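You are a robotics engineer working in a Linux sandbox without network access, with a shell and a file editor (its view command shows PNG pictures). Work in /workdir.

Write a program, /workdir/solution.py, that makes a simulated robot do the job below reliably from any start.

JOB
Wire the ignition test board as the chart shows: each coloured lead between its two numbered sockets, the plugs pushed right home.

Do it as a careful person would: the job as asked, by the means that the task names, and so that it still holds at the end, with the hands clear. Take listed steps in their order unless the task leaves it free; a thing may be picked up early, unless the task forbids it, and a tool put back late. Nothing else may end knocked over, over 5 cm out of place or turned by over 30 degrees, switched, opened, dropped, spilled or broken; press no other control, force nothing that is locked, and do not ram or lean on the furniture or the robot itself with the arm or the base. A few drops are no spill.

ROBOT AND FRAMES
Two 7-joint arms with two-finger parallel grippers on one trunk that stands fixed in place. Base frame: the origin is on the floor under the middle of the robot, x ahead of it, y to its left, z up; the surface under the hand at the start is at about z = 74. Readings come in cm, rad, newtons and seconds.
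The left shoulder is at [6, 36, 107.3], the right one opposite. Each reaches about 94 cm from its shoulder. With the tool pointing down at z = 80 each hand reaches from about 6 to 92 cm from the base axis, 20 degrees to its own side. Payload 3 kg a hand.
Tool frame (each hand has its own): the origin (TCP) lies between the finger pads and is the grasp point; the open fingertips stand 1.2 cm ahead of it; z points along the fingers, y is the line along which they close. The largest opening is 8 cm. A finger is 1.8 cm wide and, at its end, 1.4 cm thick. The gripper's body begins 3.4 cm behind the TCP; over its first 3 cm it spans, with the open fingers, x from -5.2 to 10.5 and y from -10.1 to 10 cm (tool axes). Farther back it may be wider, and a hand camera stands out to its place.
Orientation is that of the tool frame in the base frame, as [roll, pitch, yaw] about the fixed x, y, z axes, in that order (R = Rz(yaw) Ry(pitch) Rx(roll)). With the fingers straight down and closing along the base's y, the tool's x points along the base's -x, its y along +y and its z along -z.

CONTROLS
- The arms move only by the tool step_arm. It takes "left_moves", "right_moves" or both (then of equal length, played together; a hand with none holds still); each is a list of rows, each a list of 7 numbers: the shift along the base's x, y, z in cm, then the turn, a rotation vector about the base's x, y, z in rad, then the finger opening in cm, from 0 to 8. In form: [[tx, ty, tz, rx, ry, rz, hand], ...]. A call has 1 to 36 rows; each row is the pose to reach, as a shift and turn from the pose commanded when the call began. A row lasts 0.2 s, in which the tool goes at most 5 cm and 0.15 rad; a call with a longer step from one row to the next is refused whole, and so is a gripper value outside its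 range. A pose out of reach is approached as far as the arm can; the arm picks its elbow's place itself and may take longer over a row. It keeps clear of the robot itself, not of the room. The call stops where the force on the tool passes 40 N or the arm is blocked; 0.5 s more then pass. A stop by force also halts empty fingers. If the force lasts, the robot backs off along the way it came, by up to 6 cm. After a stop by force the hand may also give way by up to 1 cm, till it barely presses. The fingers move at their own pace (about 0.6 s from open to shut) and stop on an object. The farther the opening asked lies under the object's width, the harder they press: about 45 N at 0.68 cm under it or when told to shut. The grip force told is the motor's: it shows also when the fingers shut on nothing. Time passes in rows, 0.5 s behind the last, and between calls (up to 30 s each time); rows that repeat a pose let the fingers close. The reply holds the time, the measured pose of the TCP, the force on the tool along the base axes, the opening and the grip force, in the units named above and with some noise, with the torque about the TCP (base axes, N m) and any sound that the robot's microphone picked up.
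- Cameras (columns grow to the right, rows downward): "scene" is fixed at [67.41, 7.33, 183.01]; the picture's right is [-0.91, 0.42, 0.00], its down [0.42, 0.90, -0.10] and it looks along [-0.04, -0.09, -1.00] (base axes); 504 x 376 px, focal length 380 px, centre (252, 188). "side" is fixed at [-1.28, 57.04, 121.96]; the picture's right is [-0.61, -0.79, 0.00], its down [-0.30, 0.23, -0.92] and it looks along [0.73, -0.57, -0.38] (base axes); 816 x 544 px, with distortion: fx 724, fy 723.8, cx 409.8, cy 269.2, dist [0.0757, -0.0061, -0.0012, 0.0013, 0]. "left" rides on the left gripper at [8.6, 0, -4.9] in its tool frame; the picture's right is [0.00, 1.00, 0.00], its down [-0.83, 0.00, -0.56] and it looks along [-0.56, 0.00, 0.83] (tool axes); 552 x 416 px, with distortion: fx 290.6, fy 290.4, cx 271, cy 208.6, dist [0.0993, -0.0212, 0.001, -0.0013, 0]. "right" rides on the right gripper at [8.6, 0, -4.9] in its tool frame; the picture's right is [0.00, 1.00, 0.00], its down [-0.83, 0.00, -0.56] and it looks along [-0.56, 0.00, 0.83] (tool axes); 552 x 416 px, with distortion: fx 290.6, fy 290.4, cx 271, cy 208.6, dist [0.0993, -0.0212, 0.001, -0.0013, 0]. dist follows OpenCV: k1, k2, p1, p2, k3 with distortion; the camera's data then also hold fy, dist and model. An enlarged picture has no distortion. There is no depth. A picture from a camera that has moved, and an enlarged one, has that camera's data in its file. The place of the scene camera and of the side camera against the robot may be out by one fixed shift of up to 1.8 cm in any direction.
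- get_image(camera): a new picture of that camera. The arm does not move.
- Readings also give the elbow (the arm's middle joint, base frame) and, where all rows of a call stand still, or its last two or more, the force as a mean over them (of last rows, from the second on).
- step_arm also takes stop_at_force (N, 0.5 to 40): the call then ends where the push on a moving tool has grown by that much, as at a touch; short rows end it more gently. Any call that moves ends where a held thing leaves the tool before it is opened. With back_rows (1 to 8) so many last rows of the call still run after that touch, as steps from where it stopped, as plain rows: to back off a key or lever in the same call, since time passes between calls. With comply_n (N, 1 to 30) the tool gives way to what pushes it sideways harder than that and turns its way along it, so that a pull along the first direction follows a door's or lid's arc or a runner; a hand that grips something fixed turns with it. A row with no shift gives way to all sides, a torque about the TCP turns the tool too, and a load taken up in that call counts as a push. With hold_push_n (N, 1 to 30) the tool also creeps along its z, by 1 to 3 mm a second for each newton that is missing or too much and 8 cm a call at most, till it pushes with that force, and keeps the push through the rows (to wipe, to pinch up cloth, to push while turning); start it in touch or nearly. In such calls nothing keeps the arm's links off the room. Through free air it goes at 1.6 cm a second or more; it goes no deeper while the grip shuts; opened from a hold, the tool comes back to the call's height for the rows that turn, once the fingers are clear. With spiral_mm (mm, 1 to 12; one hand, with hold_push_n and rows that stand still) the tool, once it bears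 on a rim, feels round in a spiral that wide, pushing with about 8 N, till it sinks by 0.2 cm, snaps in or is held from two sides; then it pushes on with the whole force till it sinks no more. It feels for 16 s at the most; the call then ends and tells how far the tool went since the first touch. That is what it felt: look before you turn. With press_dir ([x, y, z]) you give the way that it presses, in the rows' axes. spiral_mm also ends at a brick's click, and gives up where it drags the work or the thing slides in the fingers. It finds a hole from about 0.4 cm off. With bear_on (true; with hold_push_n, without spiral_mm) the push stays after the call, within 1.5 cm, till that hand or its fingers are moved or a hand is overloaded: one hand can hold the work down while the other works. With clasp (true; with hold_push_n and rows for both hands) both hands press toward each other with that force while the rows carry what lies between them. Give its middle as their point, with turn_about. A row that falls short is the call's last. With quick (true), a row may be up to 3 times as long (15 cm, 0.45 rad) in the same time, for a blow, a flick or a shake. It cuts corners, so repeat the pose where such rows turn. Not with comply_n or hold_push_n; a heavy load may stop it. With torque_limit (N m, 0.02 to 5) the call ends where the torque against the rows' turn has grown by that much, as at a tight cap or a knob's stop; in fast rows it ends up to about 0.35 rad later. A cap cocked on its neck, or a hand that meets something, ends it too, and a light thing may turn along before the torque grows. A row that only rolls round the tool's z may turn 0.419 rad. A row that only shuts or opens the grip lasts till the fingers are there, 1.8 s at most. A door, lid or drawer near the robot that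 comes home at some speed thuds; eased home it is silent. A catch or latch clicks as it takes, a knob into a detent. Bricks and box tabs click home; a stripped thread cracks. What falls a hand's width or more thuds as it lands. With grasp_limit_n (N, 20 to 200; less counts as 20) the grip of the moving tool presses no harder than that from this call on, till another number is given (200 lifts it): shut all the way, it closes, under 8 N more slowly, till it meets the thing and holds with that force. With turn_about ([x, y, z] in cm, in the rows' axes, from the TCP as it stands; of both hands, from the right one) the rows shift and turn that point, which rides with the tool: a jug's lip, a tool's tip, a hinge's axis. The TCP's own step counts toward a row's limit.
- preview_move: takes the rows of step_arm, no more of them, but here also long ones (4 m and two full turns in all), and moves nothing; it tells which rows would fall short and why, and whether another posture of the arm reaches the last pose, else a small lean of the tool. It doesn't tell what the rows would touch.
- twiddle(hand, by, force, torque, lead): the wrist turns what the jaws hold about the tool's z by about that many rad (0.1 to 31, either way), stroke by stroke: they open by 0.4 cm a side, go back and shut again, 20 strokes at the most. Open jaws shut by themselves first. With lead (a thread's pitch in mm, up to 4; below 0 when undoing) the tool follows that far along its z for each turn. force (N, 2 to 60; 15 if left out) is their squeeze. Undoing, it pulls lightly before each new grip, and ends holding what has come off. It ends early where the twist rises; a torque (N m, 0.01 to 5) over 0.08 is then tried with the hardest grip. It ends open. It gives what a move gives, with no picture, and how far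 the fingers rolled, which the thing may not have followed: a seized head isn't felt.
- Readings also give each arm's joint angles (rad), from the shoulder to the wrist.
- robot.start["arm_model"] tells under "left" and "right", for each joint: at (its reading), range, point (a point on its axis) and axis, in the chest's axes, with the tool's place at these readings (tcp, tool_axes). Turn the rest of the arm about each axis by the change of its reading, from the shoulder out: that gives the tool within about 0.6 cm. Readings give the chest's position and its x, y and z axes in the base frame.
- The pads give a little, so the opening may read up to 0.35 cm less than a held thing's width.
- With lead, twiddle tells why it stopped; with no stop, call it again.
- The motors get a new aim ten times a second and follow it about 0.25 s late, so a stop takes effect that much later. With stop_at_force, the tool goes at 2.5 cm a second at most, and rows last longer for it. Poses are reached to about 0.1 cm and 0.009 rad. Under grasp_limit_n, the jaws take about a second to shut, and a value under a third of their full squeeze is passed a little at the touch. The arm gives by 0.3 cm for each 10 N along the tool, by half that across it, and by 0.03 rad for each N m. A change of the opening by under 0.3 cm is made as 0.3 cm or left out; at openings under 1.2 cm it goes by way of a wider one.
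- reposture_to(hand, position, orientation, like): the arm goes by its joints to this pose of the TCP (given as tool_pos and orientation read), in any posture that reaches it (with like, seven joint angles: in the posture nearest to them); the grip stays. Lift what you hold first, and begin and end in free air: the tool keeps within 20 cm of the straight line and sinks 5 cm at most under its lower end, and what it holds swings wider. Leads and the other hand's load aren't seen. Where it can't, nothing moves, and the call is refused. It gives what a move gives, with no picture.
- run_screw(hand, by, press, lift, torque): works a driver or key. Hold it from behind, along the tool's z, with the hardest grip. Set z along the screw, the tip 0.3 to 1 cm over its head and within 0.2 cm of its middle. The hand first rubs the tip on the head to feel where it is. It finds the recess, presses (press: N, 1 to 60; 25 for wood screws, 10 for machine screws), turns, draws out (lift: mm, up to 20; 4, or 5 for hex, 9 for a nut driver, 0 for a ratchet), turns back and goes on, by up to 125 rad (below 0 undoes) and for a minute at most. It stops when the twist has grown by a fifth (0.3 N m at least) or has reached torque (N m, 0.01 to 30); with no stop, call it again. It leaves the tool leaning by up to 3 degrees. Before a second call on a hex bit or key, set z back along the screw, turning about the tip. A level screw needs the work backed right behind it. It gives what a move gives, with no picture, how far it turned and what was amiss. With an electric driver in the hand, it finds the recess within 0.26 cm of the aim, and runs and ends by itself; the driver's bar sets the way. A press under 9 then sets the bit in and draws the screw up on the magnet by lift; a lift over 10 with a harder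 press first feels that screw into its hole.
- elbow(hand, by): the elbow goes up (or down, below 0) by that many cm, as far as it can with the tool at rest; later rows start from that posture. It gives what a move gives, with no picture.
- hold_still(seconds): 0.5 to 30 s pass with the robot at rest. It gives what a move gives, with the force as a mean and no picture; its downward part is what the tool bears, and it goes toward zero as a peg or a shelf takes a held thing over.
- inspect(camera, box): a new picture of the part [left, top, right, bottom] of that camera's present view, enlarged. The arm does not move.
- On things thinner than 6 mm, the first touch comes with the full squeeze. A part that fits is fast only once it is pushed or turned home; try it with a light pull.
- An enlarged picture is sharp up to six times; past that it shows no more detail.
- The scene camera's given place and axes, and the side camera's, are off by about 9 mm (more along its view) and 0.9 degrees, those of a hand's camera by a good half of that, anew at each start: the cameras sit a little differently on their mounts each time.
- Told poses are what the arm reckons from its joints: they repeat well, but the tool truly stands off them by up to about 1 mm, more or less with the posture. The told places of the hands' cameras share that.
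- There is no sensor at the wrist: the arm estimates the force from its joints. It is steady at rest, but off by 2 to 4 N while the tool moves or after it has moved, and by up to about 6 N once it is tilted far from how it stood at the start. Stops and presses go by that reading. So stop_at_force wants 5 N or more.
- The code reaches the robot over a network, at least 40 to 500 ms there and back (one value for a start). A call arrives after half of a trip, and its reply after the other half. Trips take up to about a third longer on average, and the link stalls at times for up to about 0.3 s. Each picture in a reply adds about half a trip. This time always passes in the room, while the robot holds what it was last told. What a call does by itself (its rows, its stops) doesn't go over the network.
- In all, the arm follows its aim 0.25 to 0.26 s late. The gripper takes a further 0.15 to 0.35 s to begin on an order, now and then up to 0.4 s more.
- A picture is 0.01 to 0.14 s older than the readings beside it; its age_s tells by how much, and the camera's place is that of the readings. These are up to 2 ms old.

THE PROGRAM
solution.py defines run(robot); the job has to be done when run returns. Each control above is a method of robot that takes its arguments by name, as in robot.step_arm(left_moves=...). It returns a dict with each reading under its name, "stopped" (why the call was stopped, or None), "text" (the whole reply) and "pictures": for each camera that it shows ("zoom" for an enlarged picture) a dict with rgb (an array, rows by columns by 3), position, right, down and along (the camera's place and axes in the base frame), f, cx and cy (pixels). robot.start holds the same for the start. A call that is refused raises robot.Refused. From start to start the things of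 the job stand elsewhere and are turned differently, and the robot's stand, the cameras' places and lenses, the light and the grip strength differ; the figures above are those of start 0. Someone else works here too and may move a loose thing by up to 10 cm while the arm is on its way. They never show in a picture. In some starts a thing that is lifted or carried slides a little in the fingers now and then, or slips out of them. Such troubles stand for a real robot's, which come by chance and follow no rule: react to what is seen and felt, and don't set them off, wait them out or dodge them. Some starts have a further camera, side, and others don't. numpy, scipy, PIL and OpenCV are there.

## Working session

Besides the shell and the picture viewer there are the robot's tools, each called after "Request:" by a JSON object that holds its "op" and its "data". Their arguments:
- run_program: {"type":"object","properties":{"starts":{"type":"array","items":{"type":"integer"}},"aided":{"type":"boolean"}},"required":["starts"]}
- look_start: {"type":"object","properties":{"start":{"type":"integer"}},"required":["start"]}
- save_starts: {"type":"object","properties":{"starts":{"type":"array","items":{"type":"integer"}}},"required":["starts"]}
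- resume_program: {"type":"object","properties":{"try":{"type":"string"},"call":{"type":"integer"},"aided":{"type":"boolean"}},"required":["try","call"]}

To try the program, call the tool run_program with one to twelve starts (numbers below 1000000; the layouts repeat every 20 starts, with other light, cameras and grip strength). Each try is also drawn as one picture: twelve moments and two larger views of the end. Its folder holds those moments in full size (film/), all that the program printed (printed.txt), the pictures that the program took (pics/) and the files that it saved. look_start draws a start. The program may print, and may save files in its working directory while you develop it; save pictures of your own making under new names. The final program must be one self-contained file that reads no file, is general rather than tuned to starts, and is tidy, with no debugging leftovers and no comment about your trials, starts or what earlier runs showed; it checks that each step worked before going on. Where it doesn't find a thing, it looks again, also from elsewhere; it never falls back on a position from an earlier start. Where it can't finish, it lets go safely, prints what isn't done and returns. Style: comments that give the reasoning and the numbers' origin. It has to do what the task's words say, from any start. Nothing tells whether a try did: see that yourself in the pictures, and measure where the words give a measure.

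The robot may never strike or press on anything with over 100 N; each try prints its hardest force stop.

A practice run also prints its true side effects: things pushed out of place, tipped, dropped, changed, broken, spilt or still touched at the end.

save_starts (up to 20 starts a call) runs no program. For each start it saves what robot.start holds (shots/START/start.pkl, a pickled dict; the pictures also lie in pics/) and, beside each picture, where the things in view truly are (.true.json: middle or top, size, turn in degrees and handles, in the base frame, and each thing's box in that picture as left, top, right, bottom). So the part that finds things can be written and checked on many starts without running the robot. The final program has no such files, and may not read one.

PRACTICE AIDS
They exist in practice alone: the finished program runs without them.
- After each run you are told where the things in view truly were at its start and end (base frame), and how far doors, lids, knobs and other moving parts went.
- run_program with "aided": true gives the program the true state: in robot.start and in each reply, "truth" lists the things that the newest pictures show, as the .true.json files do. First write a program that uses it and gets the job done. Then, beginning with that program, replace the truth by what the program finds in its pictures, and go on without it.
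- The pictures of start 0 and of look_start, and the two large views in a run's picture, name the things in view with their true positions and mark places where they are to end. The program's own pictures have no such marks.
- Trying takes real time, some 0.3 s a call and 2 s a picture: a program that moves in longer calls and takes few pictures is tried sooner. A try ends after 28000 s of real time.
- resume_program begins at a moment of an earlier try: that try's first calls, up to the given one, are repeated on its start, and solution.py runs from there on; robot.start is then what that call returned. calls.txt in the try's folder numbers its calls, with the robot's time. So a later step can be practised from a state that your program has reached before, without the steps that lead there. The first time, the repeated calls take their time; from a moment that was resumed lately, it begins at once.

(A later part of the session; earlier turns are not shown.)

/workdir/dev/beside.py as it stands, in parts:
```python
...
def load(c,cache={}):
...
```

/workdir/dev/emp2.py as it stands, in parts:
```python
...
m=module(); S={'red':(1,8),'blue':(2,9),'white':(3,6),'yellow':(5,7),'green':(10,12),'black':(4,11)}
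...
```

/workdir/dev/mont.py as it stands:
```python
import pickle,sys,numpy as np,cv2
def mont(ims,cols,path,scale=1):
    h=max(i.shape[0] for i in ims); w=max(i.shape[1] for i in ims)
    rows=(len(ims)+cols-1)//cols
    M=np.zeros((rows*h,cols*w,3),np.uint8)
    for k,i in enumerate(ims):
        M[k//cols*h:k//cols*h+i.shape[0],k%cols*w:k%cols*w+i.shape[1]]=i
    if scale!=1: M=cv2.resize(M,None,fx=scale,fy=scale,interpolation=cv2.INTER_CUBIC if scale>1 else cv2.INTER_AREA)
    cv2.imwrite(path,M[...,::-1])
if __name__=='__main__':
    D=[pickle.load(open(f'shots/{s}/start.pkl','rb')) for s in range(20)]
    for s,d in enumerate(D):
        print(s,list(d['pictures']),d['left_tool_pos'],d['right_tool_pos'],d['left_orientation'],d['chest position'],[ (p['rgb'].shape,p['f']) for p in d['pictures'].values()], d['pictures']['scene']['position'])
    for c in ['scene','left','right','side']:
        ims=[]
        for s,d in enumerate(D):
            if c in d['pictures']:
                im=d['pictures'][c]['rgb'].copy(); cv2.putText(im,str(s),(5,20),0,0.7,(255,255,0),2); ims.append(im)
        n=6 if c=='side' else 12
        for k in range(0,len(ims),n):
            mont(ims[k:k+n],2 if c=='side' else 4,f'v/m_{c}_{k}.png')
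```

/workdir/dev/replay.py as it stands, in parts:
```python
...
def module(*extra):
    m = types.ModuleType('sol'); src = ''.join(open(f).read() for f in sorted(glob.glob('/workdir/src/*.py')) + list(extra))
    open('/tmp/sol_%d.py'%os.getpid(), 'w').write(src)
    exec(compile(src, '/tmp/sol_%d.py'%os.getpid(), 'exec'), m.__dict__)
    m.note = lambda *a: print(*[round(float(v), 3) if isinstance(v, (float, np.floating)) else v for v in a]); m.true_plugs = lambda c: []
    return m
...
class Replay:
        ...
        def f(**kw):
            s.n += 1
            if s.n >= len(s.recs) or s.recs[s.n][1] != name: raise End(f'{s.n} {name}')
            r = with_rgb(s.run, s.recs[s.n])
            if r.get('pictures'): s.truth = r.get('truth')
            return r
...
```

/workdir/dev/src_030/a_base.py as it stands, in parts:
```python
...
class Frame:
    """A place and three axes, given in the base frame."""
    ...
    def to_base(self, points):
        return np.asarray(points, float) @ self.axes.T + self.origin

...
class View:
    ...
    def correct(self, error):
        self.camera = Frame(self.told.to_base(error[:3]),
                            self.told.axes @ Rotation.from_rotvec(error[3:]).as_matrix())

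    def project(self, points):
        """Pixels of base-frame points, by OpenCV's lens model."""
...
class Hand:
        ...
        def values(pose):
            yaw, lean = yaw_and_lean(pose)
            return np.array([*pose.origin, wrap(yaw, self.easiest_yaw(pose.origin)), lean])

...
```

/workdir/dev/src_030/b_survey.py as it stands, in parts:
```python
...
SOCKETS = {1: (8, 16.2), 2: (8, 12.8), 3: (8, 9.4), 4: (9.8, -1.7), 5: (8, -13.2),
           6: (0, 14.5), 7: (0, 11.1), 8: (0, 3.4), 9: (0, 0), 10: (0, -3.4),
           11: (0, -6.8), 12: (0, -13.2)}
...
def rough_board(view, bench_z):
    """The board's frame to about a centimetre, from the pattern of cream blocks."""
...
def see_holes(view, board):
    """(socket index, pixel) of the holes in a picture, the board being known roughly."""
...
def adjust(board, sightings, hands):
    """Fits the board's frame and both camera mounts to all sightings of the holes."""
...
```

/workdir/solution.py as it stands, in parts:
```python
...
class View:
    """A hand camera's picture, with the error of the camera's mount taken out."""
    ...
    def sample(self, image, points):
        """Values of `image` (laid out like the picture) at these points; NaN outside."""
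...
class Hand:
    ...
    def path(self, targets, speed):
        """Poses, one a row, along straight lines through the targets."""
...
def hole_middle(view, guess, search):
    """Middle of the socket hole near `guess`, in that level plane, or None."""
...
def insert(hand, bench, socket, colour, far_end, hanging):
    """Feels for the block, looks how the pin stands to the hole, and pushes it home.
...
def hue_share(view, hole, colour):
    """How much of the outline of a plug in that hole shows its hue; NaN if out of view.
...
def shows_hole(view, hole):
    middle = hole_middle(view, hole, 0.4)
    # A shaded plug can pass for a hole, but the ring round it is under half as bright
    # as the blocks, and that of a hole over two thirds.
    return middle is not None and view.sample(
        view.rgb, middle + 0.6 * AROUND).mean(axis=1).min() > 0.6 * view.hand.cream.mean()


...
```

View /tmp/m.png

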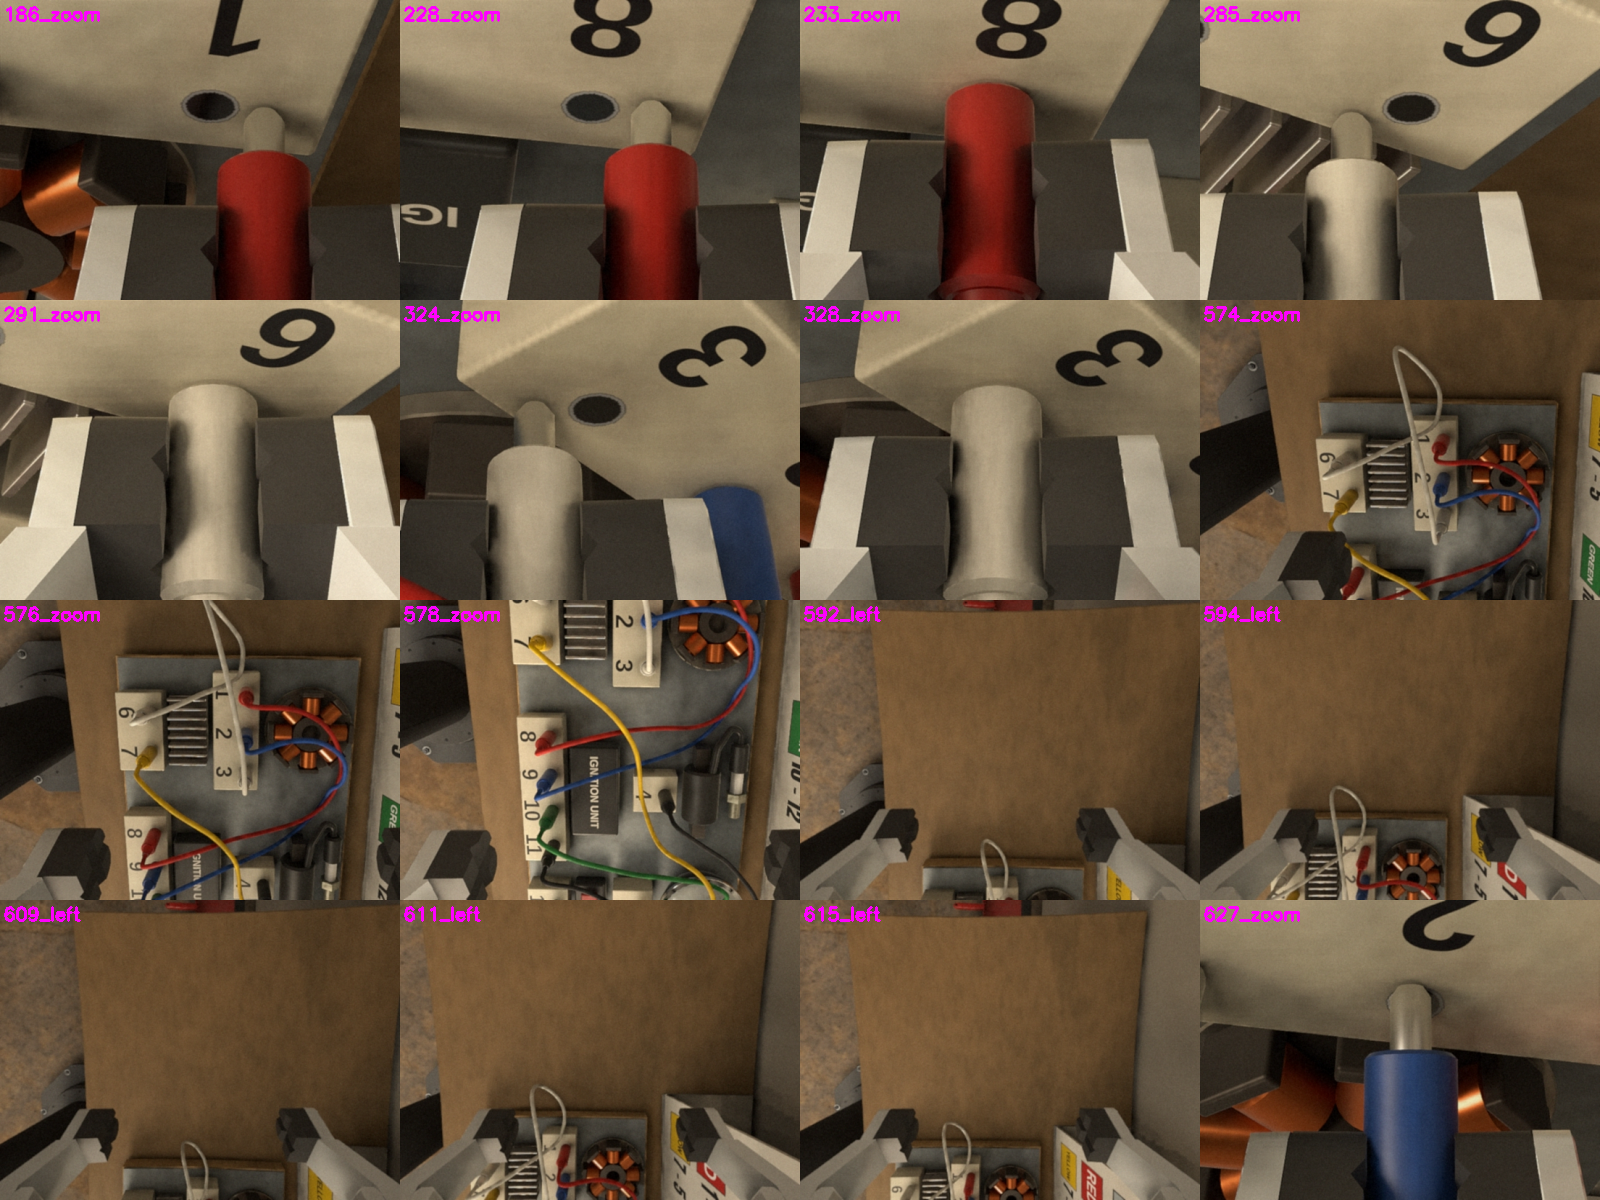

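```bash
cd /workdir && sed -n 1540,1600p solution.py; sed -n 1660,1815p solution.py; grep -n "def hole_middle" -A42 solution.py
```

```text
        else:
            way = []
        try:
            touch_down(hand, beside, way)
        except OutOfReach:
            failed.append(yaw)
            continue
        touching = hand.pose
        expected = touching.to_base(tip)
        close = look_closely(hand, hole, np.array([*expected[:2], hole[2]]))
        seen, (place, tilt, score) = close.hole_seen(), close.plug_on_block()
        hand.move(touching.shifted(0.45 * UP))
        if expected[2] - hole[2] > 0.9:     # it stands on a cord or on another plug
            failed.append(yaw)
            continue
        # A clear view scores over 0.55. A cord in front can fake a tilt at up to 0.57.
        if score < (0.58 if abs(tilt) > 3 and not searches else 0.5):
            place = close.pin
        elif close.body_colour(place) != colour:
            wrong_colour += 1   # once, it may be another cord that crosses in front
            if wrong_colour > 1:
                raise Trouble(f"the plug in the hand is not {colour}")
            failed.append(yaw)
            continue
        elif abs(tilt) > 3:     # more would jam the pin half way
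            tip, lean = touching.to_local(place), lean + tilt
            if not -15 < lean < 25:
                raise Trouble("the plug has turned too far in the fingers")
            continue
        if find_hole(hand, seen, Frame(touching.origin + seen - place, beside.axes)):
            bench.seated[socket] = Seat(hand, colour, seen)
            leave_home(hand)
            return
        failed.append(yaw)
        searches += 1
        if searches == 2:   # by now the plug sits badly in the fingers
            break
    raise Trouble(f"the pin did not go into socket {socket}")


def unplug(hand, bench, socket, landing, attempt):
    """Draws a seated plug out and lifts its lead till that hangs free."""
    seat = bench.seated.pop(socket)
    try:
        options = stances(hand, bench, socket, SLANT, TIP_AHEAD, landing)
    finally:
        bench.seated[socket] = seat
    _, beside = options[3 * attempt % len(options)]     # a cord may bar one way in
    pose = Frame.placing(TIP_AHEAD, seat.hole - PIN_LENGTH * UP, beside.axes)
    if take_seated(hand, pose) and not hand.feel(pose.shifted(2 * UP), force=28, step=0.25):
        del bench.seated[socket]
        hand.sounds.discard("pop")
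        hand.move(*[hand.eased(pose.shifted(up * UP)) for up in (6, HANGING - 2)], speed=2.0)
        return
    hand.sounds.add("pop")  # it may have been out already, so the sockets want a look
    if holds_plug(hand):
        hand.feel(pose.shifted(-2 * UP), force=25, step=0.25)
    leave_plug(hand)
    raise Trouble(f"the plug in socket {socket} could not be drawn out")



def let_go(hand, bench, pointing):
    """After a step that failed: lays down a plug that the hand holds, and gets into free air.

    One that is `pointing` along the fingers is let go aslant, with its cord under them.
    Upright, it would topple and hook the cord over a pad.
    """
    if hand.opening == 0 and (not holds_plug(hand) or hand.pose.origin[2] < bench.z + 2.5):
        hand.grip(hand.width + 1.2)
    with contextlib.suppress(OutOfReach):
        if hand.pose.origin[2] < bench.z + 14:
            hand.move(*map(hand.eased, bench.way_down(hand.pose)[-2::-1]), speed=1.5)
        if abs(yaw_and_lean(hand.pose)[1]) > 30:
            hand.travel(hand.upright(hand.pose.origin))
    unfold(hand, bench)
    if hand.opening == 0:
        low = Frame(bench.beside(hand.side, 10, 32, 4.5), tool_axes(90 * hand.side, -50 * pointing))
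        high = low.shifted(13 * UP)
        hand.travel(hand.upright(high.origin), high, low.shifted(3 * UP), speed=CARRY)
        hand.feel(low, force=10)
        hand.grip(3.0)
        hand.travel(low.shifted(-5 * low.axes[:, 2]), high, hand.upright(high.origin))


def get_ready(hand, bench):
    """Both arms in a good posture, the helper waiting, and the seated plugs known."""
    helper = hand.other
    for arm in (hand, helper):
        unfold(arm, bench)
    if "pop" in hand.sounds | helper.sounds:
        helper.move(helper.home())
        check_sockets([hand, helper], bench)
    waiting = waiting_pose(helper, bench)
    for arm in (hand, helper, helper):  # the way to its waiting pose may wind the helper up anew
        arm.raise_elbow()
        arm.unwind(bench.beside(arm.side, 0, 34, 0)[1], limit=1.0)
        if arm is helper and helper.distance_to(waiting) > 1:
            helper.move(waiting)


def take_plug(hand, bench, colour, filled, misses):
    """Gets a plug of the lead into the fingers, pointing along them, or lays the lead out.

    Returns None in the second case, else the place of the lead's far end and whether
    that still hangs in the air.
    """
    # Of three misses in a row, two go for a plug and one for the cord. The next three
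    # look from the other places.
    for pair in (misses // 3, misses // 3 + 1):
        views = scan(hand, bench, pair)
        plugs = find_plugs(bench, views, colour)[:2 - len(filled)]
        if plugs:
            break
    # The easiest grasp on the surest plug first; after a miss, the other one.
    grasps = sorted((grasp[0] - plug.match / 3, k) for k, plug in enumerate(plugs)
                    if (grasp := plug_grasp(hand, bench, views, plug, ROOM)))
    landing, _ = landing_place(hand, bench, views, colour)
    if grasps and misses % 3 < 2:
        tip = pick_plug(hand, bench, views, colour, plugs[grasps[misses % len(grasps)][1]])
        hand.unwind(bench.beside(hand.side, 0, 30, 0)[1], limit=1.3)
        anchor = bench.hole(filled[0]) if filled else None
        turn_plug(hand, bench, tip, anchor)
        return (anchor, False) if filled else (landing, True)
    if filled:      # the loose end is out of reach, but its own cord can fetch it
        unplug(hand, bench, filled[0], landing, misses)
        return landing, True
    return lay_out(hand, bench, views, colour, plugs)


def wire_lead(hand, bench, colour, sockets):
    """Plugs in both ends of a lead. Each go starts from a new look, whatever came before."""
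    # The socket on the hand's own side first: the loose end then stays beside the board.
    sockets = sorted(sockets, key=lambda socket: -hand.side * SOCKETS[socket][1])
    misses = 0
    for _ in range(9):  # two plugs, one laying out, and room for mishaps
        far_end = None
        try:
            get_ready(hand, bench)
            filled = [socket for socket in sockets if socket in bench.seated]
            if filled == sockets:
                return
            far_end = take_plug(hand, bench, colour, filled, misses)
            misses = 0
            if far_end is not None:
                socket = next(socket for socket in sockets if socket not in bench.seated)
                insert(hand, bench, socket, colour, *far_end)
        except Trouble as trouble:
            print(f"{colour} lead: {trouble}")
            misses += 1
            if hand.other.opening == 0 or abs(hand.other.pose.origin[1] - hand.pose.origin[1]) < 30:
                with contextlib.suppress(Trouble):
                    withdraw(hand.other, bench)
            with contextlib.suppress(Trouble):
                let_go(hand, bench, pointing=far_end is not None)


def share_leads(hands, bench, wiring):
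    """The unfinished leads of each hand.

    The one that leaves the barest landing place comes first, as the others need that too.
    """
    todo = [colour for colour, sockets in wiring.items() if not set(sockets) <= set(bench.seated)]
    seen = {}
    for hand in hands:
        views = scan(hand, bench)
        hand.travel(hand.home())
        for colour in todo:
            plugs = find_plugs(bench, views, colour)[:2]
            holders = [seat.hand for seat in bench.seated.values() if seat.colour == colour]
            # Where no plug shows, the side with more of the cord wins.
            weight = (sum(plug.match for plug in plugs) + 10 * (hand in holders)
                      + 1e-4 * len(find_cord(bench, views, colour, [])) * (not plugs))
            if weight >= seen.get(colour, (0,))[0]:
                seen[colour] = weight, hand, landing_place(hand, bench, views, colour)[1]
    return {hand: sorted((colour for colour in todo if seen[colour][1] is hand),
                         key=lambda colour: seen[colour][2]) for hand in hands}


def wire_board(hands, bench, wiring):
    """Wires all the leads, and returns only when a last look shows every plug in place."""
    for _ in range(4):  # later rounds redo what a snagged cord has pulled out
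        try:
            for hand, colours in share_leads(hands, bench, wiring).items():
                for colour in colours:
                    wire_lead(hand, bench, colour, wiring[colour])
                hand.other.move(hand.other.home())
                hand.travel(hand.home())
            check_sockets(hands, bench)
            if len(bench.seated) == len(SOCKETS):
                return
        except Trouble as trouble:
            print(trouble)
            for hand in hands:
                with contextlib.suppress(Trouble):
                    unfold(hand, bench)
                    hand.move(hand.home())
    raise Trouble(f"no plug in sockets {sorted(set(SOCKETS) - set(bench.seated))}")


def run(robot):
    hands = [Hand(robot, "left", 1), Hand(robot, "right", -1)]
    hands[0].other, hands[1].other = hands[1], hands[0]
    try:
        for hand in hands:
            hand.move(hand.pose.shifted((-5, 0, 0)), hand.home())
        board = survey_board(hands)
        chart, wiring = read_chart(hands, board)
        print("The chart says:", wiring)
        wire_board(hands, Bench(board, chart), wiring)
        print("All twelve plugs are home.")
    except Trouble as trouble:
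        print("Not done:", trouble)
        for hand in hands:
            with contextlib.suppress(Trouble):
                hand.grip(4.0)
                hand.move(hand.pose.shifted(max(0, 96 - hand.pose.origin[2]) * UP), hand.home())
521:def hole_middle(view, guess, search):
522-    """Middle of the socket hole near `guess`, in that level plane, or None."""
523-    step = 0.025
524-    reach = np.arange(-search - 0.7, search + 0.7, step)
525-    points = guess + grid(reach, reach)
526-    plan = view.sample(view.grey(), points)
527-    contrast = spot_contrast(cv2.GaussianBlur(plan, (0, 0), 1), step, 0.33)
528-    away = np.linalg.norm(points - guess, axis=-1)
529-    contrast[away > search] = 0
530-    if contrast.max() < 0.15:
531-        return None
532-    middle = points[contrast > 0.7 * contrast.max()].mean(axis=0)
533-    for _ in range(3):
534-        away = np.linalg.norm(points - middle, axis=-1)
535-        cream = np.nanmedian(plan[(away > 0.5) & (away < 0.65)])
536-        inside = np.nanmedian(plan[away < 0.2])
537-        # Saturating early keeps glints on the metal rim from pulling the middle aside.
538-        dark = np.nan_to_num(np.clip(2 * (cream - plan) / (cream - inside) - 0.4, 0, 1))
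539-        dark *= away < 0.5
540-        if not dark.any():
541-            return None
542-        middle = np.average(points.reshape(-1, 3), axis=0, weights=dark.ravel())
543-    return middle
544-
545-
546-def see_holes(view, board):
547-    """(socket index, pixel) of the holes in a picture, the board being known roughly."""
548-    step, search = 0.06, 2.5
549-    xs, ys = np.arange(-4, 14, step), np.arange(-18, 21, step)
550-    plan = view.sample(view.grey(), board.to_base(grid(xs, ys)))
551-    contrast = cv2.dilate(spot_contrast(plan, step, 0.33), disc(0.4 / step))
552-    # One shift has to explain all the holes, so that none is taken for its neighbour.
553-    n = int(search / step)
554-    cells = np.round((HOLES[:, :2] - (xs[0], ys[0])) / step).astype(int)
555-    votes = sum(contrast[i - n:i + n + 1, j - n:j + n + 1] for i, j in cells)
556-    votes = cv2.GaussianBlur(votes, (0, 0), 0.2 / step)
557-    shift = (np.array(np.unravel_index(votes.argmax(), votes.shape)) - n) * step
558-    middles = [hole_middle(view, board.to_base(hole + (*shift, 0)), 0.7) for hole in HOLES]
559-    return [(index, view.project(middle)) for index, middle in enumerate(middles)
560-            if middle is not None]
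561-
562-
563-def adjust(board, sightings, hands):
```

```bash
cd /workdir && cat dev/chk.py; ls src dev; cat dev/build.sh; cat runs/030_start5006/pics/576_zoom.json; grep -n "def hue_maps" -A32 solution.py
```

```text
import sys,re,glob,os,pickle; sys.path.insert(0,'/workdir/dev')
from replay import *
import multiprocessing as mp
m=module()
COL={1:'red',8:'red',2:'blue',9:'blue',7:'yellow',5:'yellow',10:'green',12:'green'}
def work(d):
    run=os.path.basename(d); out=[]
    recs=records(run); o,ax,err,cream,co,cax=pickle.load(open(d+'/cal.pkl','rb'))
    for l in open(d+'/my.txt'):
        k=re.match(r'\[(\d+) \d+s\] checked (.*)',l)
        if not k: continue
        n=int(k[1]); seated=eval(k[2]); views=[]
        for r in recs[max(0,n-22):n+1]:
            if r[1]=='inspect':
                h=r[2]['camera']; last=next(x[3] for x in recs[r[0]::-1] if 'left_tool_pos' in x[3])
                if last[h+'_tool_pos'][2]<96: continue
                hand=m.Hand.__new__(m.Hand); hand.name=h; hand.reading=last; hand.mount_error=np.array(err[h]); hand.cream=cream[h]
                views.append(m.View(list(with_rgb(run,r)['pictures'].values())[0],hand))
        for s,c in COL.items():
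            hole=m.Frame(o,ax).to_base((*m.SOCKETS[s],0)); v=[m.hue_share(x,hole,c) for x in views]
            out.append((run,n,s,s in seated,float(np.fmax.reduce(v)),np.round(v,2)))
    return out
if __name__=='__main__':
    with mp.Pool(6) as p: O=sum(p.map(work,sorted(sum([glob.glob(f'/workdir/runs/{r}_*') for r in sys.argv[1:]],[]))),[])
    I=sorted([o for o in O if o[3]],key=lambda o:o[4]); N=sorted([o for o in O if not o[3]],key=lambda o:-o[4])
    print(len(I),len(N))
    for o in I[:8]+N[:8]: print(*o)
dev:
base0.py
beside.py
blk.py
blk2.py
build.sh
chk.py
cordv.py
dist.py
ed.py
emp.py
emp2.py
ends.py
far.py
far2.py
farpics.py
fg.py
final_030.py
ft.py
geo0.py
hook.py
jq.py
kin.py
lg.py
m.py
mock.py
mont.py
mp.py
mq.py
odd.py
out.py
rc.py
replay.py
res.py
sl.py
src_013
src_020
src_024
src_027
src_028
src_029
src_030
strip.py
t1.py
t10.py
t11.py
t12.py
t13.py
t14.py
t15.py
t16.py
t2.py
t3.py
t4.py
t5.py
t6.py
t7.py
t8.py
t9.py
tint.py
tips.py
tips2.py
truths.py
tx.py
wind.py
x1.py
x2.py
x3.py
x4.py
x5.py
x6.py
x7.py
x8.py
x9.py

src:
a_base.py
b_survey.py
c_chart.py
d_room.py
e_find.py
f_pick.py
g_turn.py
h_insert.py
i_main.py
#!/bin/sh
# usage: build.sh [extra files]  -> solution.py with the development hook
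cd /workdir && cat src/*.py "$@" dev/hook.py > solution.py && python3 -m py_compile solution.py
{"position": [50.85, 22.24, 106.61], "right": [1.0, 0.0017, 0.0035], "down": [0.0008, -0.9704, 0.2413], "along": [0.0037, -0.2413, -0.9704], "f": 504.1, "cx": 334.0, "cy": 180.8, "age_s": 0.028}142:def hue_maps(relative):
143-    """Likeness to each hue and to no hue at all, and the log brightness.
144-
145-    Colours come relative to the cream of the socket blocks, which takes out the
146-    camera's cast. In log(R/G), log(G/B) the wood then lies at (0.17, 0.2), red at
147-    (0.9, 0), blue (-0.35, -0.6), yellow (0.1, 0.9), green (-0.7, 0.4), and white and
148-    black near (-0.04, -0.08). The limits lie about half way between.
149-    """
150-    logs = np.log(relative + 0.04).astype(np.float32)
151-    u, v = logs[..., 0] - logs[..., 1], logs[..., 1] - logs[..., 2]
152-    return {"red": ramp(u - abs(v), 0.25, 0.6),
153-            "blue": ramp(-v - 0.3 * u, 0.3, 0.5),
154-            "yellow": ramp(v - abs(u - 0.1), 0.3, 0.58),
155-            "green": ramp(v - 2 * u, 0.3, 0.7) * ramp(-u, 0.1, 0.25),
156-            "plain": 1 - ramp(np.hypot(u + 0.04, v + 0.08), 0.17, 0.29)}, logs.mean(axis=-1)
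157-
158-
159-class View:
160-    """A hand camera's picture, with the error of the camera's mount taken out."""
161-
162-    def __init__(self, picture, hand):
163-        self.rgb = picture["rgb"].astype(np.float32)
164-        told = np.array([picture["right"], picture["down"], picture["along"]], float).T
165-        self.told = Frame(picture["position"], Rotation.from_matrix(told).as_matrix())
166-        self.focal = np.array([picture["f"], picture.get("fy", picture["f"])])
167-        self.centre = np.array([picture["cx"], picture["cy"]])
168-        self.dist = np.array(picture.get("dist", np.zeros(5)), float)
169-        self.hand, self.tool, self.opening = hand, hand.pose, hand.width
170-        self.correct(hand.mount_error)
171-
172-    def correct(self, error):
173-        self.camera = Frame(self.told.to_base(error[:3]),
174-                            self.told.axes @ Rotation.from_rotvec(error[3:]).as_matrix())
```

```bash
cd /workdir && python3 - <<'E'
import cv2,sys,json,numpy as np
sys.path.insert(0,'dev')
from mont import mont
d='runs/030_start5006/pics/'
ims=[]
P=np.array([50.9,14.4,78.1])
for n in ['574_zoom','576_zoom','578_zoom','584_zoom','586_zoom','588_zoom']:
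    im=cv2.imread(d+n+'.png')[...,::-1].copy(); j=json.load(open(d+n+'.json'))
    v=P-np.array(j['position']); u=j['cx']+j['f']*(v@j['right'])/(v@j['along']); w=j['cy']+j['f']*(v@j['down'])/(v@j['along'])
    print(n,im.shape,u,w)
    M=np.array([[5,0,200-5*u],[0,5,200-5*w]])
    im=cv2.warpAffine(im,M,(400,400),flags=cv2.INTER_CUBIC); cv2.putText(im,n,(3,20),0,.6,(255,0,255),2); ims.append(im)
mont(ims,3,'/tmp/m.png')
E
grep -n "def spot_contrast" -A14 solution.py; grep -n "^AROUND\|^SOCKET_HEIGHT\|^PIN_LENGTH\|^HUES" solution.py; cat dev/emp2.py; cat dev/hook.py
```

```text
574_zoom (417, 552, 3) 327.9839717032958 256.3846347997312
576_zoom (417, 552, 3) 332.9236356954296 193.22446704506964
578_zoom (417, 552, 3) 337.97754727748526 32.85885268301388
584_zoom (417, 552, 3) 204.71029237733734 572.9828273481912
586_zoom (417, 552, 3) 209.67024159527298 530.8820267078893
588_zoom (417, 552, 3) 210.31481295282336 419.09348830307266
510:def spot_contrast(plan, step, radius):
511-    """How much darker a full disc is than the whole ring round it, from 0 to 1.
512-
513-    Strokes of print are too thin to fill the disc, or they cross the ring.
514-    """
515-    plan = np.nan_to_num(plan, nan=0.0)
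516-    inside = cv2.dilate(plan, disc(0.45 * radius / step))
517-    ring = cv2.erode(plan, disc(2.0 * radius / step, 1.6 * radius / step))
518-    return np.maximum(ring - inside, 0) / np.maximum(ring, 30)
519-
520-
521-def hole_middle(view, guess, search):
522-    """Middle of the socket hole near `guess`, in that level plane, or None."""
523-    step = 0.025
524-    reach = np.arange(-search - 0.7, search + 0.7, step)
137:HUES = ("red", "blue", "yellow", "green")
478:SOCKET_HEIGHT = 4.0                         # above the bench
644:AROUND = level(np.arange(0, 360, 45))
import sys,re; sys.path.insert(0,'dev')
from replay import *
from mont import mont
m=module(); S={'red':(1,8),'blue':(2,9),'white':(3,6),'yellow':(5,7),'green':(10,12),'black':(4,11)}
rows=[]; ims=[]
for d in sorted(glob.glob(f'runs/013_start*'),key=lambda s:int(s.split('start')[1])):
    name=d[5:]; o,ax,err,cream,*_=pickle.load(open(d+'/cal.pkl','rb')); R=records(name); H=m.HOLES@ax.T+o
    ns=[int(x) for x in re.findall(r'\[(\d+) \d+s\] empty',open(d+'/my.txt').read())][:2]
    if name[9:] in('4',): continue
    calls=[k for n in ns for k in range(n-5,n) if R[k][1]=='inspect']
    views=[view_at(m,name,R,k,err) for k in calls]
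    if not views: continue
    P=np.array([t['centre'] for v in views for t in v.truth if t['name'].endswith('plug')]); line=name[9:]+': '
    for s in range(12):
        full=np.linalg.norm(P-H[s]-(0,0,1.2),axis=1).min()<.6; res=[]
        for v in views:
            mid=m.hole_middle(v,H[s],.4)
            if mid is not None:
                rel=v.sample(v.rgb,mid+0.12*m.AROUND).mean(0)/cream[v.hand.name]; hu,li=m.hue_maps(rel)
                ring=v.sample(v.rgb,mid+0.6*m.AROUND).mean(1).min()/cream[v.hand.name].mean()
                res.append(f'{np.linalg.norm(mid-H[s]):.2f}/{max(hu[c] for c in m.HUES):.1f}/{li:.1f}/{ring:.1f}')
        if res or (not full and s+1 not in(4,11)): line+=f' [{s+1}{"F" if full else ""} '+' '.join(res)+']'
    print(line)
    if name[9:] in('0','11'): ims+=[v.rgb.astype(np.uint8) for v in views]
mont([cv2.resize(i,(420,316)) for i in ims],4,'v/a.png')

# ---- development only: records every reply, sends prints to a file
import sys as _sys, pickle as _pickle, time as _time, traceback as _tb, os as _os
np.set_printoptions(precision=3, suppress=True, linewidth=170)
class _Rec:
    def __init__(s, robot):
        s._r = robot; s.start = robot.start; s.Refused = robot.Refused; s.n = 0; s.f = open('rec.pkl', 'wb'); s.t = 0; s.truth = robot.start.get('truth')
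        s.put('start', {}, robot.start)
    def put(s, name, kw, r):
        r = dict(r)
        if 'pictures' in r: r['pictures'] = {c: {k: v for k, v in p.items() if k != 'rgb'} for c, p in r['pictures'].items()}
        _pickle.dump((s.n, name, kw, r), s.f); s.f.flush()
    def __getattr__(s, name):
        def f(**kw):
            r = getattr(s._r, name)(**kw); s.n += 1; s.put(name, kw, r); s.t = r.get('t', s.t)
            if s.t > CAP: raise KeyboardInterrupt
            if r.get('pictures'): s.truth = r.get('truth')
            return r
        return f
REC = None; CAP = 2200
def note(*a):
    print(f'[{REC.n} {REC.t:.0f}s]' if REC else '', *[round(float(v), 3) if isinstance(v, (float, np.floating)) else v for v in a])
def true_plugs(colour):
    return [(t['centre'], t['tilt']) for t in (REC.truth or []) if t['name'] == colour + ' plug'] if REC else []
def save_cal(board, hands, chart):
    _pickle.dump((board.origin, board.axes, {h.name: h.mount_error for h in hands}, {h.name: h.cream for h in hands}, chart.origin, chart.axes), open('cal.pkl', 'wb'))
Hand.force = property(lambda self: np.array(self.reading[self.name + '_contact_force']))
_run = run
def run(robot):
    global REC
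    out = _sys.stdout; _sys.stdout = open('my.txt', 'w', buffering=1); REC = _Rec(robot); t0 = _time.process_time()
    try: _run(REC)
    except KeyboardInterrupt: print('CAPPED'); print('CAPPED', file=out)
    except Exception:
        _tb.print_exc(file=_sys.stdout); print('CRASH', _tb.format_exc()[-300:], file=out)
    print('cpu', round(_time.process_time() - t0, 1)); _sys.stdout = out
```

View /tmp/m.png

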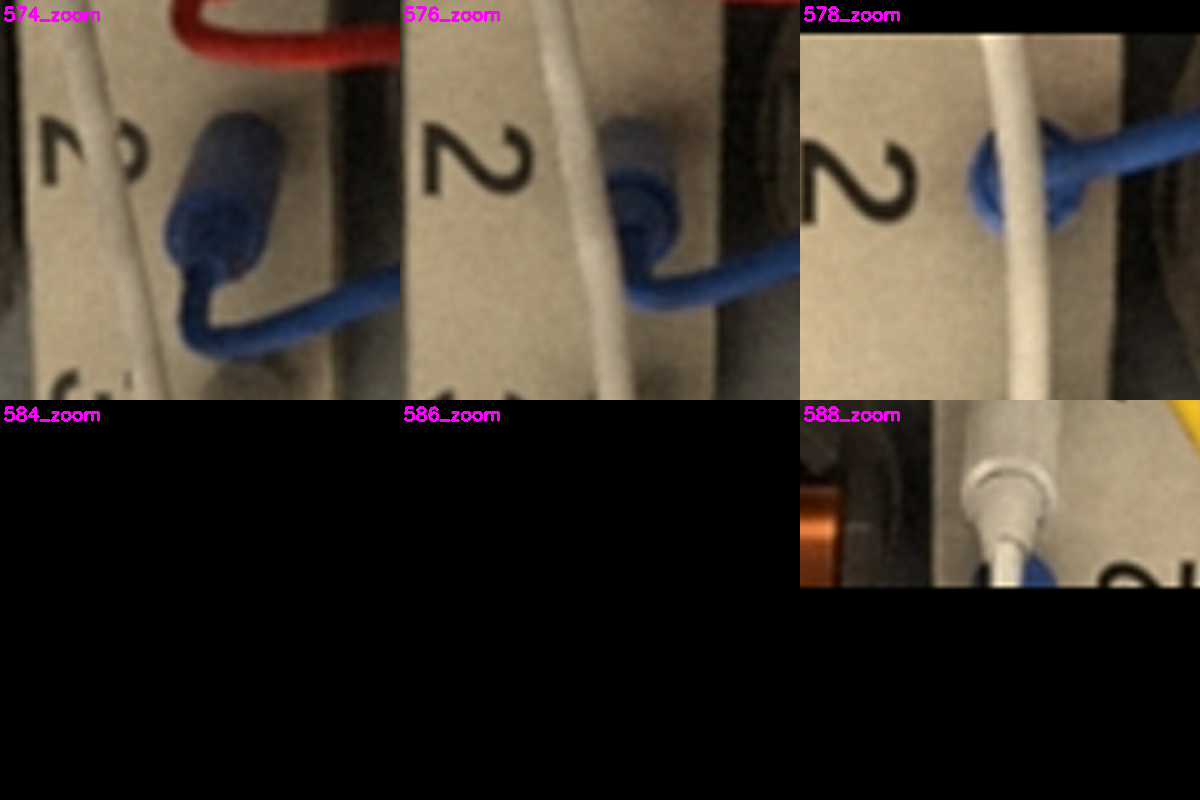

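```bash
cd /workdir && cat dev/replay.py | head -60; grep -n "cream" solution.py | head -20; sed -n 174,215p solution.py; python3 - <<'E'
import cv2,sys,json,numpy as np,types,itertools
sys.path.insert(0,'/workdir')
import solution as m
d='runs/030_start5006/pics/'
for n in ['574_zoom','576_zoom','578_zoom','588_zoom']:
    im=cv2.imread(d+n+'.png')[...,::-1].copy(); j=json.load(open(d+n+'.json')); j['rgb']=im
    h=types.SimpleNamespace(pose=None,width=8,mount_error=np.zeros(6),cream=np.array([175,158,128.]))
    v=m.View(j,h); hits=[]; sh=[]
    for dx,dy in itertools.product(np.arange(-.6,.61,.2),repeat=2):
        P=np.array([50.9+dx,14.4+dy,78.1])
        if m.shows_hole(v,P): hits.append((round(dx,1),round(dy,1)))
        sh.append(m.hue_share(v,P,'blue'))
    print(n,hits,np.round(np.nanmax(sh),2),np.round(sh[24],2))
E
```

```text
"""Offline access to a recorded run."""
import pickle, glob, cv2, numpy as np, types, os
np.set_printoptions(precision=3, suppress=True, linewidth=170)
def module(*extra):
    m = types.ModuleType('sol'); src = ''.join(open(f).read() for f in sorted(glob.glob('/workdir/src/*.py')) + list(extra))
    open('/tmp/sol_%d.py'%os.getpid(), 'w').write(src)
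    exec(compile(src, '/tmp/sol_%d.py'%os.getpid(), 'exec'), m.__dict__)
    m.note = lambda *a: print(*[round(float(v), 3) if isinstance(v, (float, np.floating)) else v for v in a]); m.true_plugs = lambda c: []
    return m
def records(run):
    out = []
    with open(f'/workdir/runs/{run}/rec.pkl', 'rb') as f:
        while True:
            try: out.append(pickle.load(f))
            except Exception: return out
import functools
@functools.lru_cache(None)
def files(run):
    """call number -> number in the picture files' names"""
    nums = sorted({int(os.path.basename(f).split('_')[0]) for f in glob.glob(f'/workdir/runs/{run}/pics/*.png')})
    calls = [r[0] for r in records(run) if r[3].get('pictures')]
    if len(nums) > len(calls): nums = nums[len(nums) - len(calls):] if calls[0] else nums[:1] + nums[len(nums) - len(calls) + 1:]
    return dict(zip(calls, nums))
def pic_file(run, n):
    return glob.glob(f'/workdir/runs/{run}/pics/{files(run)[n]:03d}_*.png')[0]
def with_rgb(run, rec):
    n, name, kw, r = rec; r = dict(r)
    if r.get('pictures'):
        k = files(run)[n]
        r['pictures'] = {c: dict(p, rgb=cv2.imread(f'/workdir/runs/{run}/pics/{k:03d}_{c}.png')[..., ::-1].copy()) for c, p in r['pictures'].items()}
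    return r
class End(BaseException): pass
class Replay:
    class Refused(Exception): pass
    def __init__(s, run):
        s.run = run; s.recs = records(run); s.start = with_rgb(run, s.recs[0]); s.n = 0; s.truth = None
    def __getattr__(s, name):
        def f(**kw):
            s.n += 1
            if s.n >= len(s.recs) or s.recs[s.n][1] != name: raise End(f'{s.n} {name}')
            r = with_rgb(s.run, s.recs[s.n])
            if r.get('pictures'): s.truth = r.get('truth')
            return r
        return f
def view_at(m, run, recs, n, errors):
    """The View of call n, as the program would have built it."""
    _, name, kw, r = recs[n]; r = with_rgb(run, recs[n]); h = kw['camera']
    last = next(x[3] for x in recs[n::-1] if 'left_tool_pos' in x[3])
    hand = m.Hand.__new__(m.Hand); hand.name = h; hand.side = 1 if h == 'left' else -1; hand.reading = last; hand.mount_error = np.array(errors[h])
    v = m.View(list(r['pictures'].values())[0], hand); v.truth = r.get('truth'); v.reading = last
    return v
145:    Colours come relative to the cream of the socket blocks, which takes out the
217:        relative = (self.rgb / self.hand.cream).astype(np.float32)
267:        self.cream = np.full(3, 200.0)  # how its camera sees the socket blocks
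480:BLOCK = ((-2.7, -1.7), (1.3, 1.7))          # the cream block round each hole
484:    """The board's frame to about a centimetre, from the pattern of cream blocks."""
496:        cream = np.all((beside > BLOCK[0]) & (beside < BLOCK[1]), axis=-1).any(axis=-1)
497:        pattern = ((cream - cream[plate].mean()) * plate).astype(np.float32)
535:        cream = np.nanmedian(plan[(away > 0.5) & (away < 0.65)])
538:        dark = np.nan_to_num(np.clip(2 * (cream - plan) / (cream - inside) - 0.4, 0, 1))
627:                cream = np.vstack([view.sample(view.rgb, board.to_base(HOLES + (0.8, 0.8, 0)))
630:                hand.cream = np.nanpercentile(cream, 25, axis=0)
1383:        hues, light = hue_maps(rgb / self.view.hand.cream)
1608:    return hue_maps(body / view.hand.cream)[0][colour].mean()
1616:        view.rgb, middle + 0.6 * AROUND).mean(axis=1).min() > 0.6 * view.hand.cream.mean()
                            self.told.axes @ Rotation.from_rotvec(error[3:]).as_matrix())

    def project(self, points):
        """Pixels of base-frame points, by OpenCV's lens model."""
        q = self.camera.to_local(points)
        depth = np.maximum(q[..., 2], 1e-6)
        x, y = q[..., 0] / depth, q[..., 1] / depth
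        r2 = np.minimum(x * x + y * y, 2.5)  # the lens polynomial folds back farther out
        k1, k2, p1, p2, k3 = self.dist
        radial = 1 + r2 * (k1 + r2 * (k2 + r2 * k3))
        bent = np.stack([x * radial + 2 * p1 * x * y + p2 * (r2 + 2 * x * x),
                         y * radial + 2 * p2 * x * y + p1 * (r2 + 2 * y * y)], axis=-1)
        return np.where(r2[..., None] < 2.5, bent * self.focal + self.centre, OUT_OF_VIEW)

    def sample(self, image, points):
        """Values of `image` (laid out like the picture) at these points; NaN outside."""
        pixels = self.project(points).astype(np.float32)
        flat = pixels.reshape(-1, 2)
        padded = np.pad(flat, ((0, -len(flat) % 256), (0, 0))).reshape(-1, 256, 2)
        values = cv2.remap(image, padded, None, cv2.INTER_LINEAR, borderValue=(np.nan,) * 4)
        return values.reshape(-1, *image.shape[2:])[:len(flat)].reshape(
            pixels.shape[:-1] + image.shape[2:])

    def without_fingers(self, image):
        """A copy of `image` with NaN where the camera's own fingers are."""
        hidden = np.zeros(image.shape[:2], np.uint8)
        for side in (-1, 1):
            inner = self.opening / 2 - 0.2
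            finger = np.vstack([corners((-1.1, inner, 1.4), (1.1, inner + 1.9, -0.7)),
                                corners((-1.4, inner, -2.2), (1.4, inner + 3.1, -3.4))])
            pixels = self.project(self.tool.to_base(finger * (1, side, 1)))
            pixels = pixels[pixels[:, 0] > OUT_OF_VIEW].astype(np.int32)
            cv2.fillConvexPoly(hidden, cv2.convexHull(pixels), 1)
        result = image.copy()
        result[hidden > 0] = np.nan
        return result

    def grey(self):
        return self.without_fingers(self.rgb.mean(axis=2))

    def tints(self):Traceback (most recent call last):
  File "<stdin>", line 11, in <module>
  File "/workdir/solution.py", line 1612, in shows_hole
    middle = hole_middle(view, hole, 0.4)
  File "/workdir/solution.py", line 526, in hole_middle
    plan = view.sample(view.grey(), points)
                       ~~~~~~~~~^^
  File "/workdir/solution.py", line 212, in grey
    return self.without_fingers(self.rgb.mean(axis=2))
           ~~~~~~~~~~~~~~~~~~~~^^^^^^^^^^^^^^^^^^^^^^^
  File "/workdir/solution.py", line 204, in without_fingers
    pixels = self.project(self.tool.to_base(finger * (1, side, 1)))
                          ^^^^^^^^^^^^^^^^^
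AttributeError: 'NoneType' object has no attribute 'to_base'
```

```bash
cd /workdir && rm -rf __pycache__; PYTHONDONTWRITEBYTECODE=1 python3 - <<'E'
import cv2,sys,json,numpy as np,types,itertools
sys.path.insert(0,'/workdir')
import solution as m
m.View.without_fingers=lambda s,i:i
d='runs/030_start5006/pics/'
for n in ['574_zoom','576_zoom','578_zoom','588_zoom']:
    im=cv2.imread(d+n+'.png')[...,::-1].copy(); j=json.load(open(d+n+'.json')); j['rgb']=im
    h=types.SimpleNamespace(pose=None,width=8,mount_error=np.zeros(6),cream=np.array([150,135,108.]))
    v=m.View(j,h); hits=[]; sh=[]
    for dx,dy in itertools.product(np.arange(-.6,.61,.2),repeat=2):
        P=np.array([50.9+dx,14.4+dy,78.1])
        mid=m.hole_middle(v,P,.4)
        if mid is not None: hits.append((*np.round(mid[:2],1).tolist(),round(float(v.sample(v.rgb,mid+0.6*m.AROUND).mean(axis=1).min()/h.cream.mean()),2)))
        sh.append(m.hue_share(v,P,'blue'))
    print(n,sorted(set(hits))[:8],np.round(np.nanmax(sh),2),np.round(sh[24],2))
E
sed -n 612,634p solution.py
```

```text
574_zoom [] 0.85 0.56
576_zoom [] 0.56 0.34
578_zoom [] 0.59 0.16
588_zoom [] nan nan
                hand.move(pose, pose)
                views.append(hand.look())
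            hand.move(hand.home())
        # A mount that is far out hides some holes at first; each fit brings more in.
        for _ in range(3):
            for view in views:
                view.correct(view.hand.mount_error)
            sightings = [(view, see_holes(view, board)) for view in views]
            sightings = [(view, seen) for view, seen in sightings if len(seen) >= 3]
            if sightings:
                board, error = adjust(board, sightings, hands)
        counts = [sum(len(seen) for view, seen in sightings if view.hand is hand)
                  for hand in hands]
        if min(counts) >= 30 and error < 0.8:  # pixels; the arm's own error makes up to 0.5
            for hand in hands:
                cream = np.vstack([view.sample(view.rgb, board.to_base(HOLES + (0.8, 0.8, 0)))
                                   for view in views if view.hand is hand])
                # The darker ones, since a camera may be at its limit on the brightest.
                hand.cream = np.nanpercentile(cream, 25, axis=0)
            return board
    raise Trouble("the board's sockets could not be made out")

<stdin>:15: RuntimeWarning: All-NaN axis encountered
```

```bash
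cd /workdir && sed -n 563,611p solution.py; grep -n "def zoom" -A22 solution.py; cat runs/030_start5006/pics/005_left.json; grep -n "^CAMERA" -A3 solution.py; grep -n "def hole(" -A5 solution.py
```

```text
def adjust(board, sightings, hands):
    """Fits the board's frame and both camera mounts to all sightings of the holes."""
    def unpack(x):
        for hand, error in zip(hands, x[4:].reshape(-1, 6)):
            hand.mount_error = error.copy()
        return Frame(x[:3], turn("z", x[3]))

    def misses(x):
        holes = unpack(x).to_base(HOLES)
        parts = []
        for view, seen in sightings:
            view.correct(view.hand.mount_error)
            indices, pixels = zip(*seen)
            parts.append((view.project(holes[list(indices)]) - pixels).ravel())
        # The task gives the mounts' error as about 0.5 cm and 0.5 degrees.
        prior = x[4:] / np.tile([0.5] * 3 + [0.009] * 3, len(hands))
        return np.concatenate(parts + [0.3 * prior])

    first = np.concatenate([board.origin, [heading(board.axes[:, 0])]]
                           + [hand.mount_error for hand in hands])
    fit = least_squares(misses, first, loss="soft_l1", f_scale=0.5, x_scale="jac")
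    return unpack(fit.x), np.sqrt(np.mean(np.minimum(fit.fun ** 2, 4)))


# Tool place over the board (x, y toward the hand's own side, z), yaw and lean of the
# pictures that calibrate a camera. Only wide turns about two axes tell the mount's
# offset from the board's place.
CALIBRATION_POSES = [((4, 0, 20), 0, -28), ((3, 7, 13), 0, 10), ((5, -3, 14), 55, 0),
                     ((5, 4, 16), -60, -10), ((6, 12, 14), -105, 0)]


def survey_board(hands):
    """Finds the board, and calibrates both hand cameras on its holes."""
    bench_z = 74.0  # as the task states; the fit below refines it
    board = None
    for y, lean in ((0, -10), (15, -20), (-15, -20), (0, 5)):
        hands[0].move(Frame((36, y, 108), tool_axes(0, lean)), opening=8)
        board = rough_board(hands[0].look(), bench_z)
        if board is not None:
            break
    if board is None:
        raise Trouble("the board is not to be seen")

    views = []
    for nudge in (0, 3):
        for hand in hands:
            for (x, y, z), yaw, lean in CALIBRATION_POSES:
                pose = Frame(board.to_base((x, (y + nudge) * hand.side, z + nudge)),
                             tool_axes(yaw * hand.side, lean))
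449:    def zoom(self, point, span):
450-        """An enlarged picture that is `span` cm high at that point."""
451-        last = self.view
452-        last.correct(self.mount_error)
453-        point = last.tool.to_base(self.pose.to_local(point))  # the camera rides with the tool
454-        size = np.array(last.rgb.shape[1::-1], float)
455-        scale = span * last.focal[1] / last.camera.to_local(point)[2] / size[1]
456-        half = size * np.clip(scale, 1 / 6, 0.9) / 2
457-        middle = np.clip(last.project(point), half, size - half - 1)
458-        box = [int(v) for v in (*(middle - half), *(middle + half))]
459-        return View(self.robot.inspect(camera=self.name, box=box)["pictures"]["zoom"], self)
460-
461-    def upright(self, place):
462-        """A pose on the way out of a strong lean, which keeps the wrist off the wall and chart."""
463-        return Frame(place, tool_axes(45 * self.side, -10))
464-
465-    def home(self):
466-        """In front of its own shoulder, clear of the bench and of the other arm."""
467-        return Frame((42, 40 * self.side, 102), tool_axes(0))
468-
469-
470-# ---------------------------------------------------------------- the board
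471-
{"position": [28.48, -0.07, 114.39], "right": [-0.0043, 1.0, 0.0036], "down": [0.9132, 0.0025, 0.4074], "along": [0.4074, 0.0051, -0.9132], "f": 290.6, "cx": 271.0, "cy": 208.6, "fy": 290.4, "dist": [0.0993, -0.0212, 0.001, -0.0013, 0], "model": "radial", "age_s": 0.034}249:CAMERA = np.array([8.6, 0.0, -4.9])     # in the tool frame
250-WRIST = np.array([0.0, 0.0, -21.0])
251-
252-
778:    def hole(self, socket):
779-        return self.board.to_base((*SOCKETS[socket], 0))
780-
781-    def distance(self, points):
782-        """From each point to the nearest fixed thing or seated plug, but for the bench top."""
783-        # A seated plug has a body and a boot; the cord above them gives way.
```

```bash
cd /workdir && cat > dev/offcal.py <<'E'
"""Rebuilds the calibration and the final checks of a run of the clean file from its pictures."""
import cv2,sys,json,glob,os,types,numpy as np
sys.dont_write_bytecode=True
sys.path.insert(0,'/workdir/dev')
from replay import module
m=module()
MOUNT=np.array([[0,1,0],[-0.83,0,-0.56],[-0.56,0,0.83]]).T; MOUNT=m.Rotation.from_matrix(MOUNT).as_matrix()
def load(f,hand):
    j=json.load(open(f[:-3]+'json')); j['rgb']=cv2.imread(f)[...,::-1].copy()
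    cam=m.Rotation.from_matrix(np.array([j['right'],j['down'],j['along']]).T).as_matrix()
    axes=cam@MOUNT.T; hand.pose=m.Frame(np.array(j['position'])-axes@m.CAMERA,axes)
    return m.View(j,hand)
class H: pass
def calibrate(d):
    hands={}
    for n,s in (('left',1),('right',-1)):
        h=H(); h.name=n; h.side=s; h.width=8; h.mount_error=np.zeros(6); h.cream=np.full(3,200.); hands[n]=h
    F=sorted((f for f in glob.glob(d+'/pics/*.png') if not os.path.basename(f).startswith('000')),key=lambda f:int(os.path.basename(f).split('_')[0]))
    side=lambda f:os.path.basename(f)[:-4].split('_')[1]
    board=m.rough_board(load(F[0],hands['left']),74.)
    views=[load(f,hands[side(f)]) for f in F[1:11]]
    for _ in range(3):
        for v in views: v.correct(v.hand.mount_error)
        S=[(v,m.see_holes(v,board)) for v in views]; S=[(v,s) for v,s in S if len(s)>=3]
        board,err=m.adjust(board,S,list(hands.values()))
    for h in hands.values():
        h.cream=np.nanpercentile(np.vstack([v.sample(v.rgb,board.to_base(m.HOLES+(.8,.8,0))) for v in views if v.hand is h]),25,axis=0)
    return hands,board,F
if __name__=='__main__':
    d='/workdir/runs/030_start5006'; hands,board,F=calibrate(d); print(board.origin,[ (h.mount_error,h.cream) for h in hands.values()])
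    hole=board.to_base((*m.SOCKETS[2],0)); print(hole)
    for n,s in (('574','left'),('576','left'),('578','left'),('584','right'),('586','right'),('588','right')):
        v=load(f'{d}/pics/{n}_zoom.png',hands[s]); mid=m.hole_middle(v,hole,.4)
        print(n,m.hue_share(v,hole,'blue'),m.shows_hole(v,hole),None if mid is None else (mid-hole,v.sample(v.rgb,mid+.6*m.AROUND).mean(1)/v.hand.cream.mean(),v.sample(v.rgb,mid+.12*m.AROUND).mean(0)/v.hand.cream),v.project(hole))
E
python3 dev/offcal.py
```

```text
rough 0.767
[42.731  1.82  78.029] [(array([ 0.098,  0.475, -0.879,  0.003, -0.009,  0.014]), array([195.098, 174.288, 138.182], dtype=float32)), (array([ 0.131, -0.398, -1.056, -0.002, -0.005,  0.012]), array([206.263, 187.905, 153.358], dtype=float32))]
[51.062 14.407 78.029]
574 0.77867925 False None [336.651 248.239]
576 0.42342463 False None [338.821 185.871]
578 0.5405363 True (array([-0.34 ,  0.106, -0.   ]), array([0.791, 0.942, 0.731, 0.795, 0.809, 0.837, 0.785, 1.057], dtype=float32), array([0.268, 0.37 , 0.683], dtype=float32)) [341.005  30.021]
584 nan False None [206.549 564.468]
586 nan False None [212.577 523.914]
588 nan False None [212.278 415.868]
```

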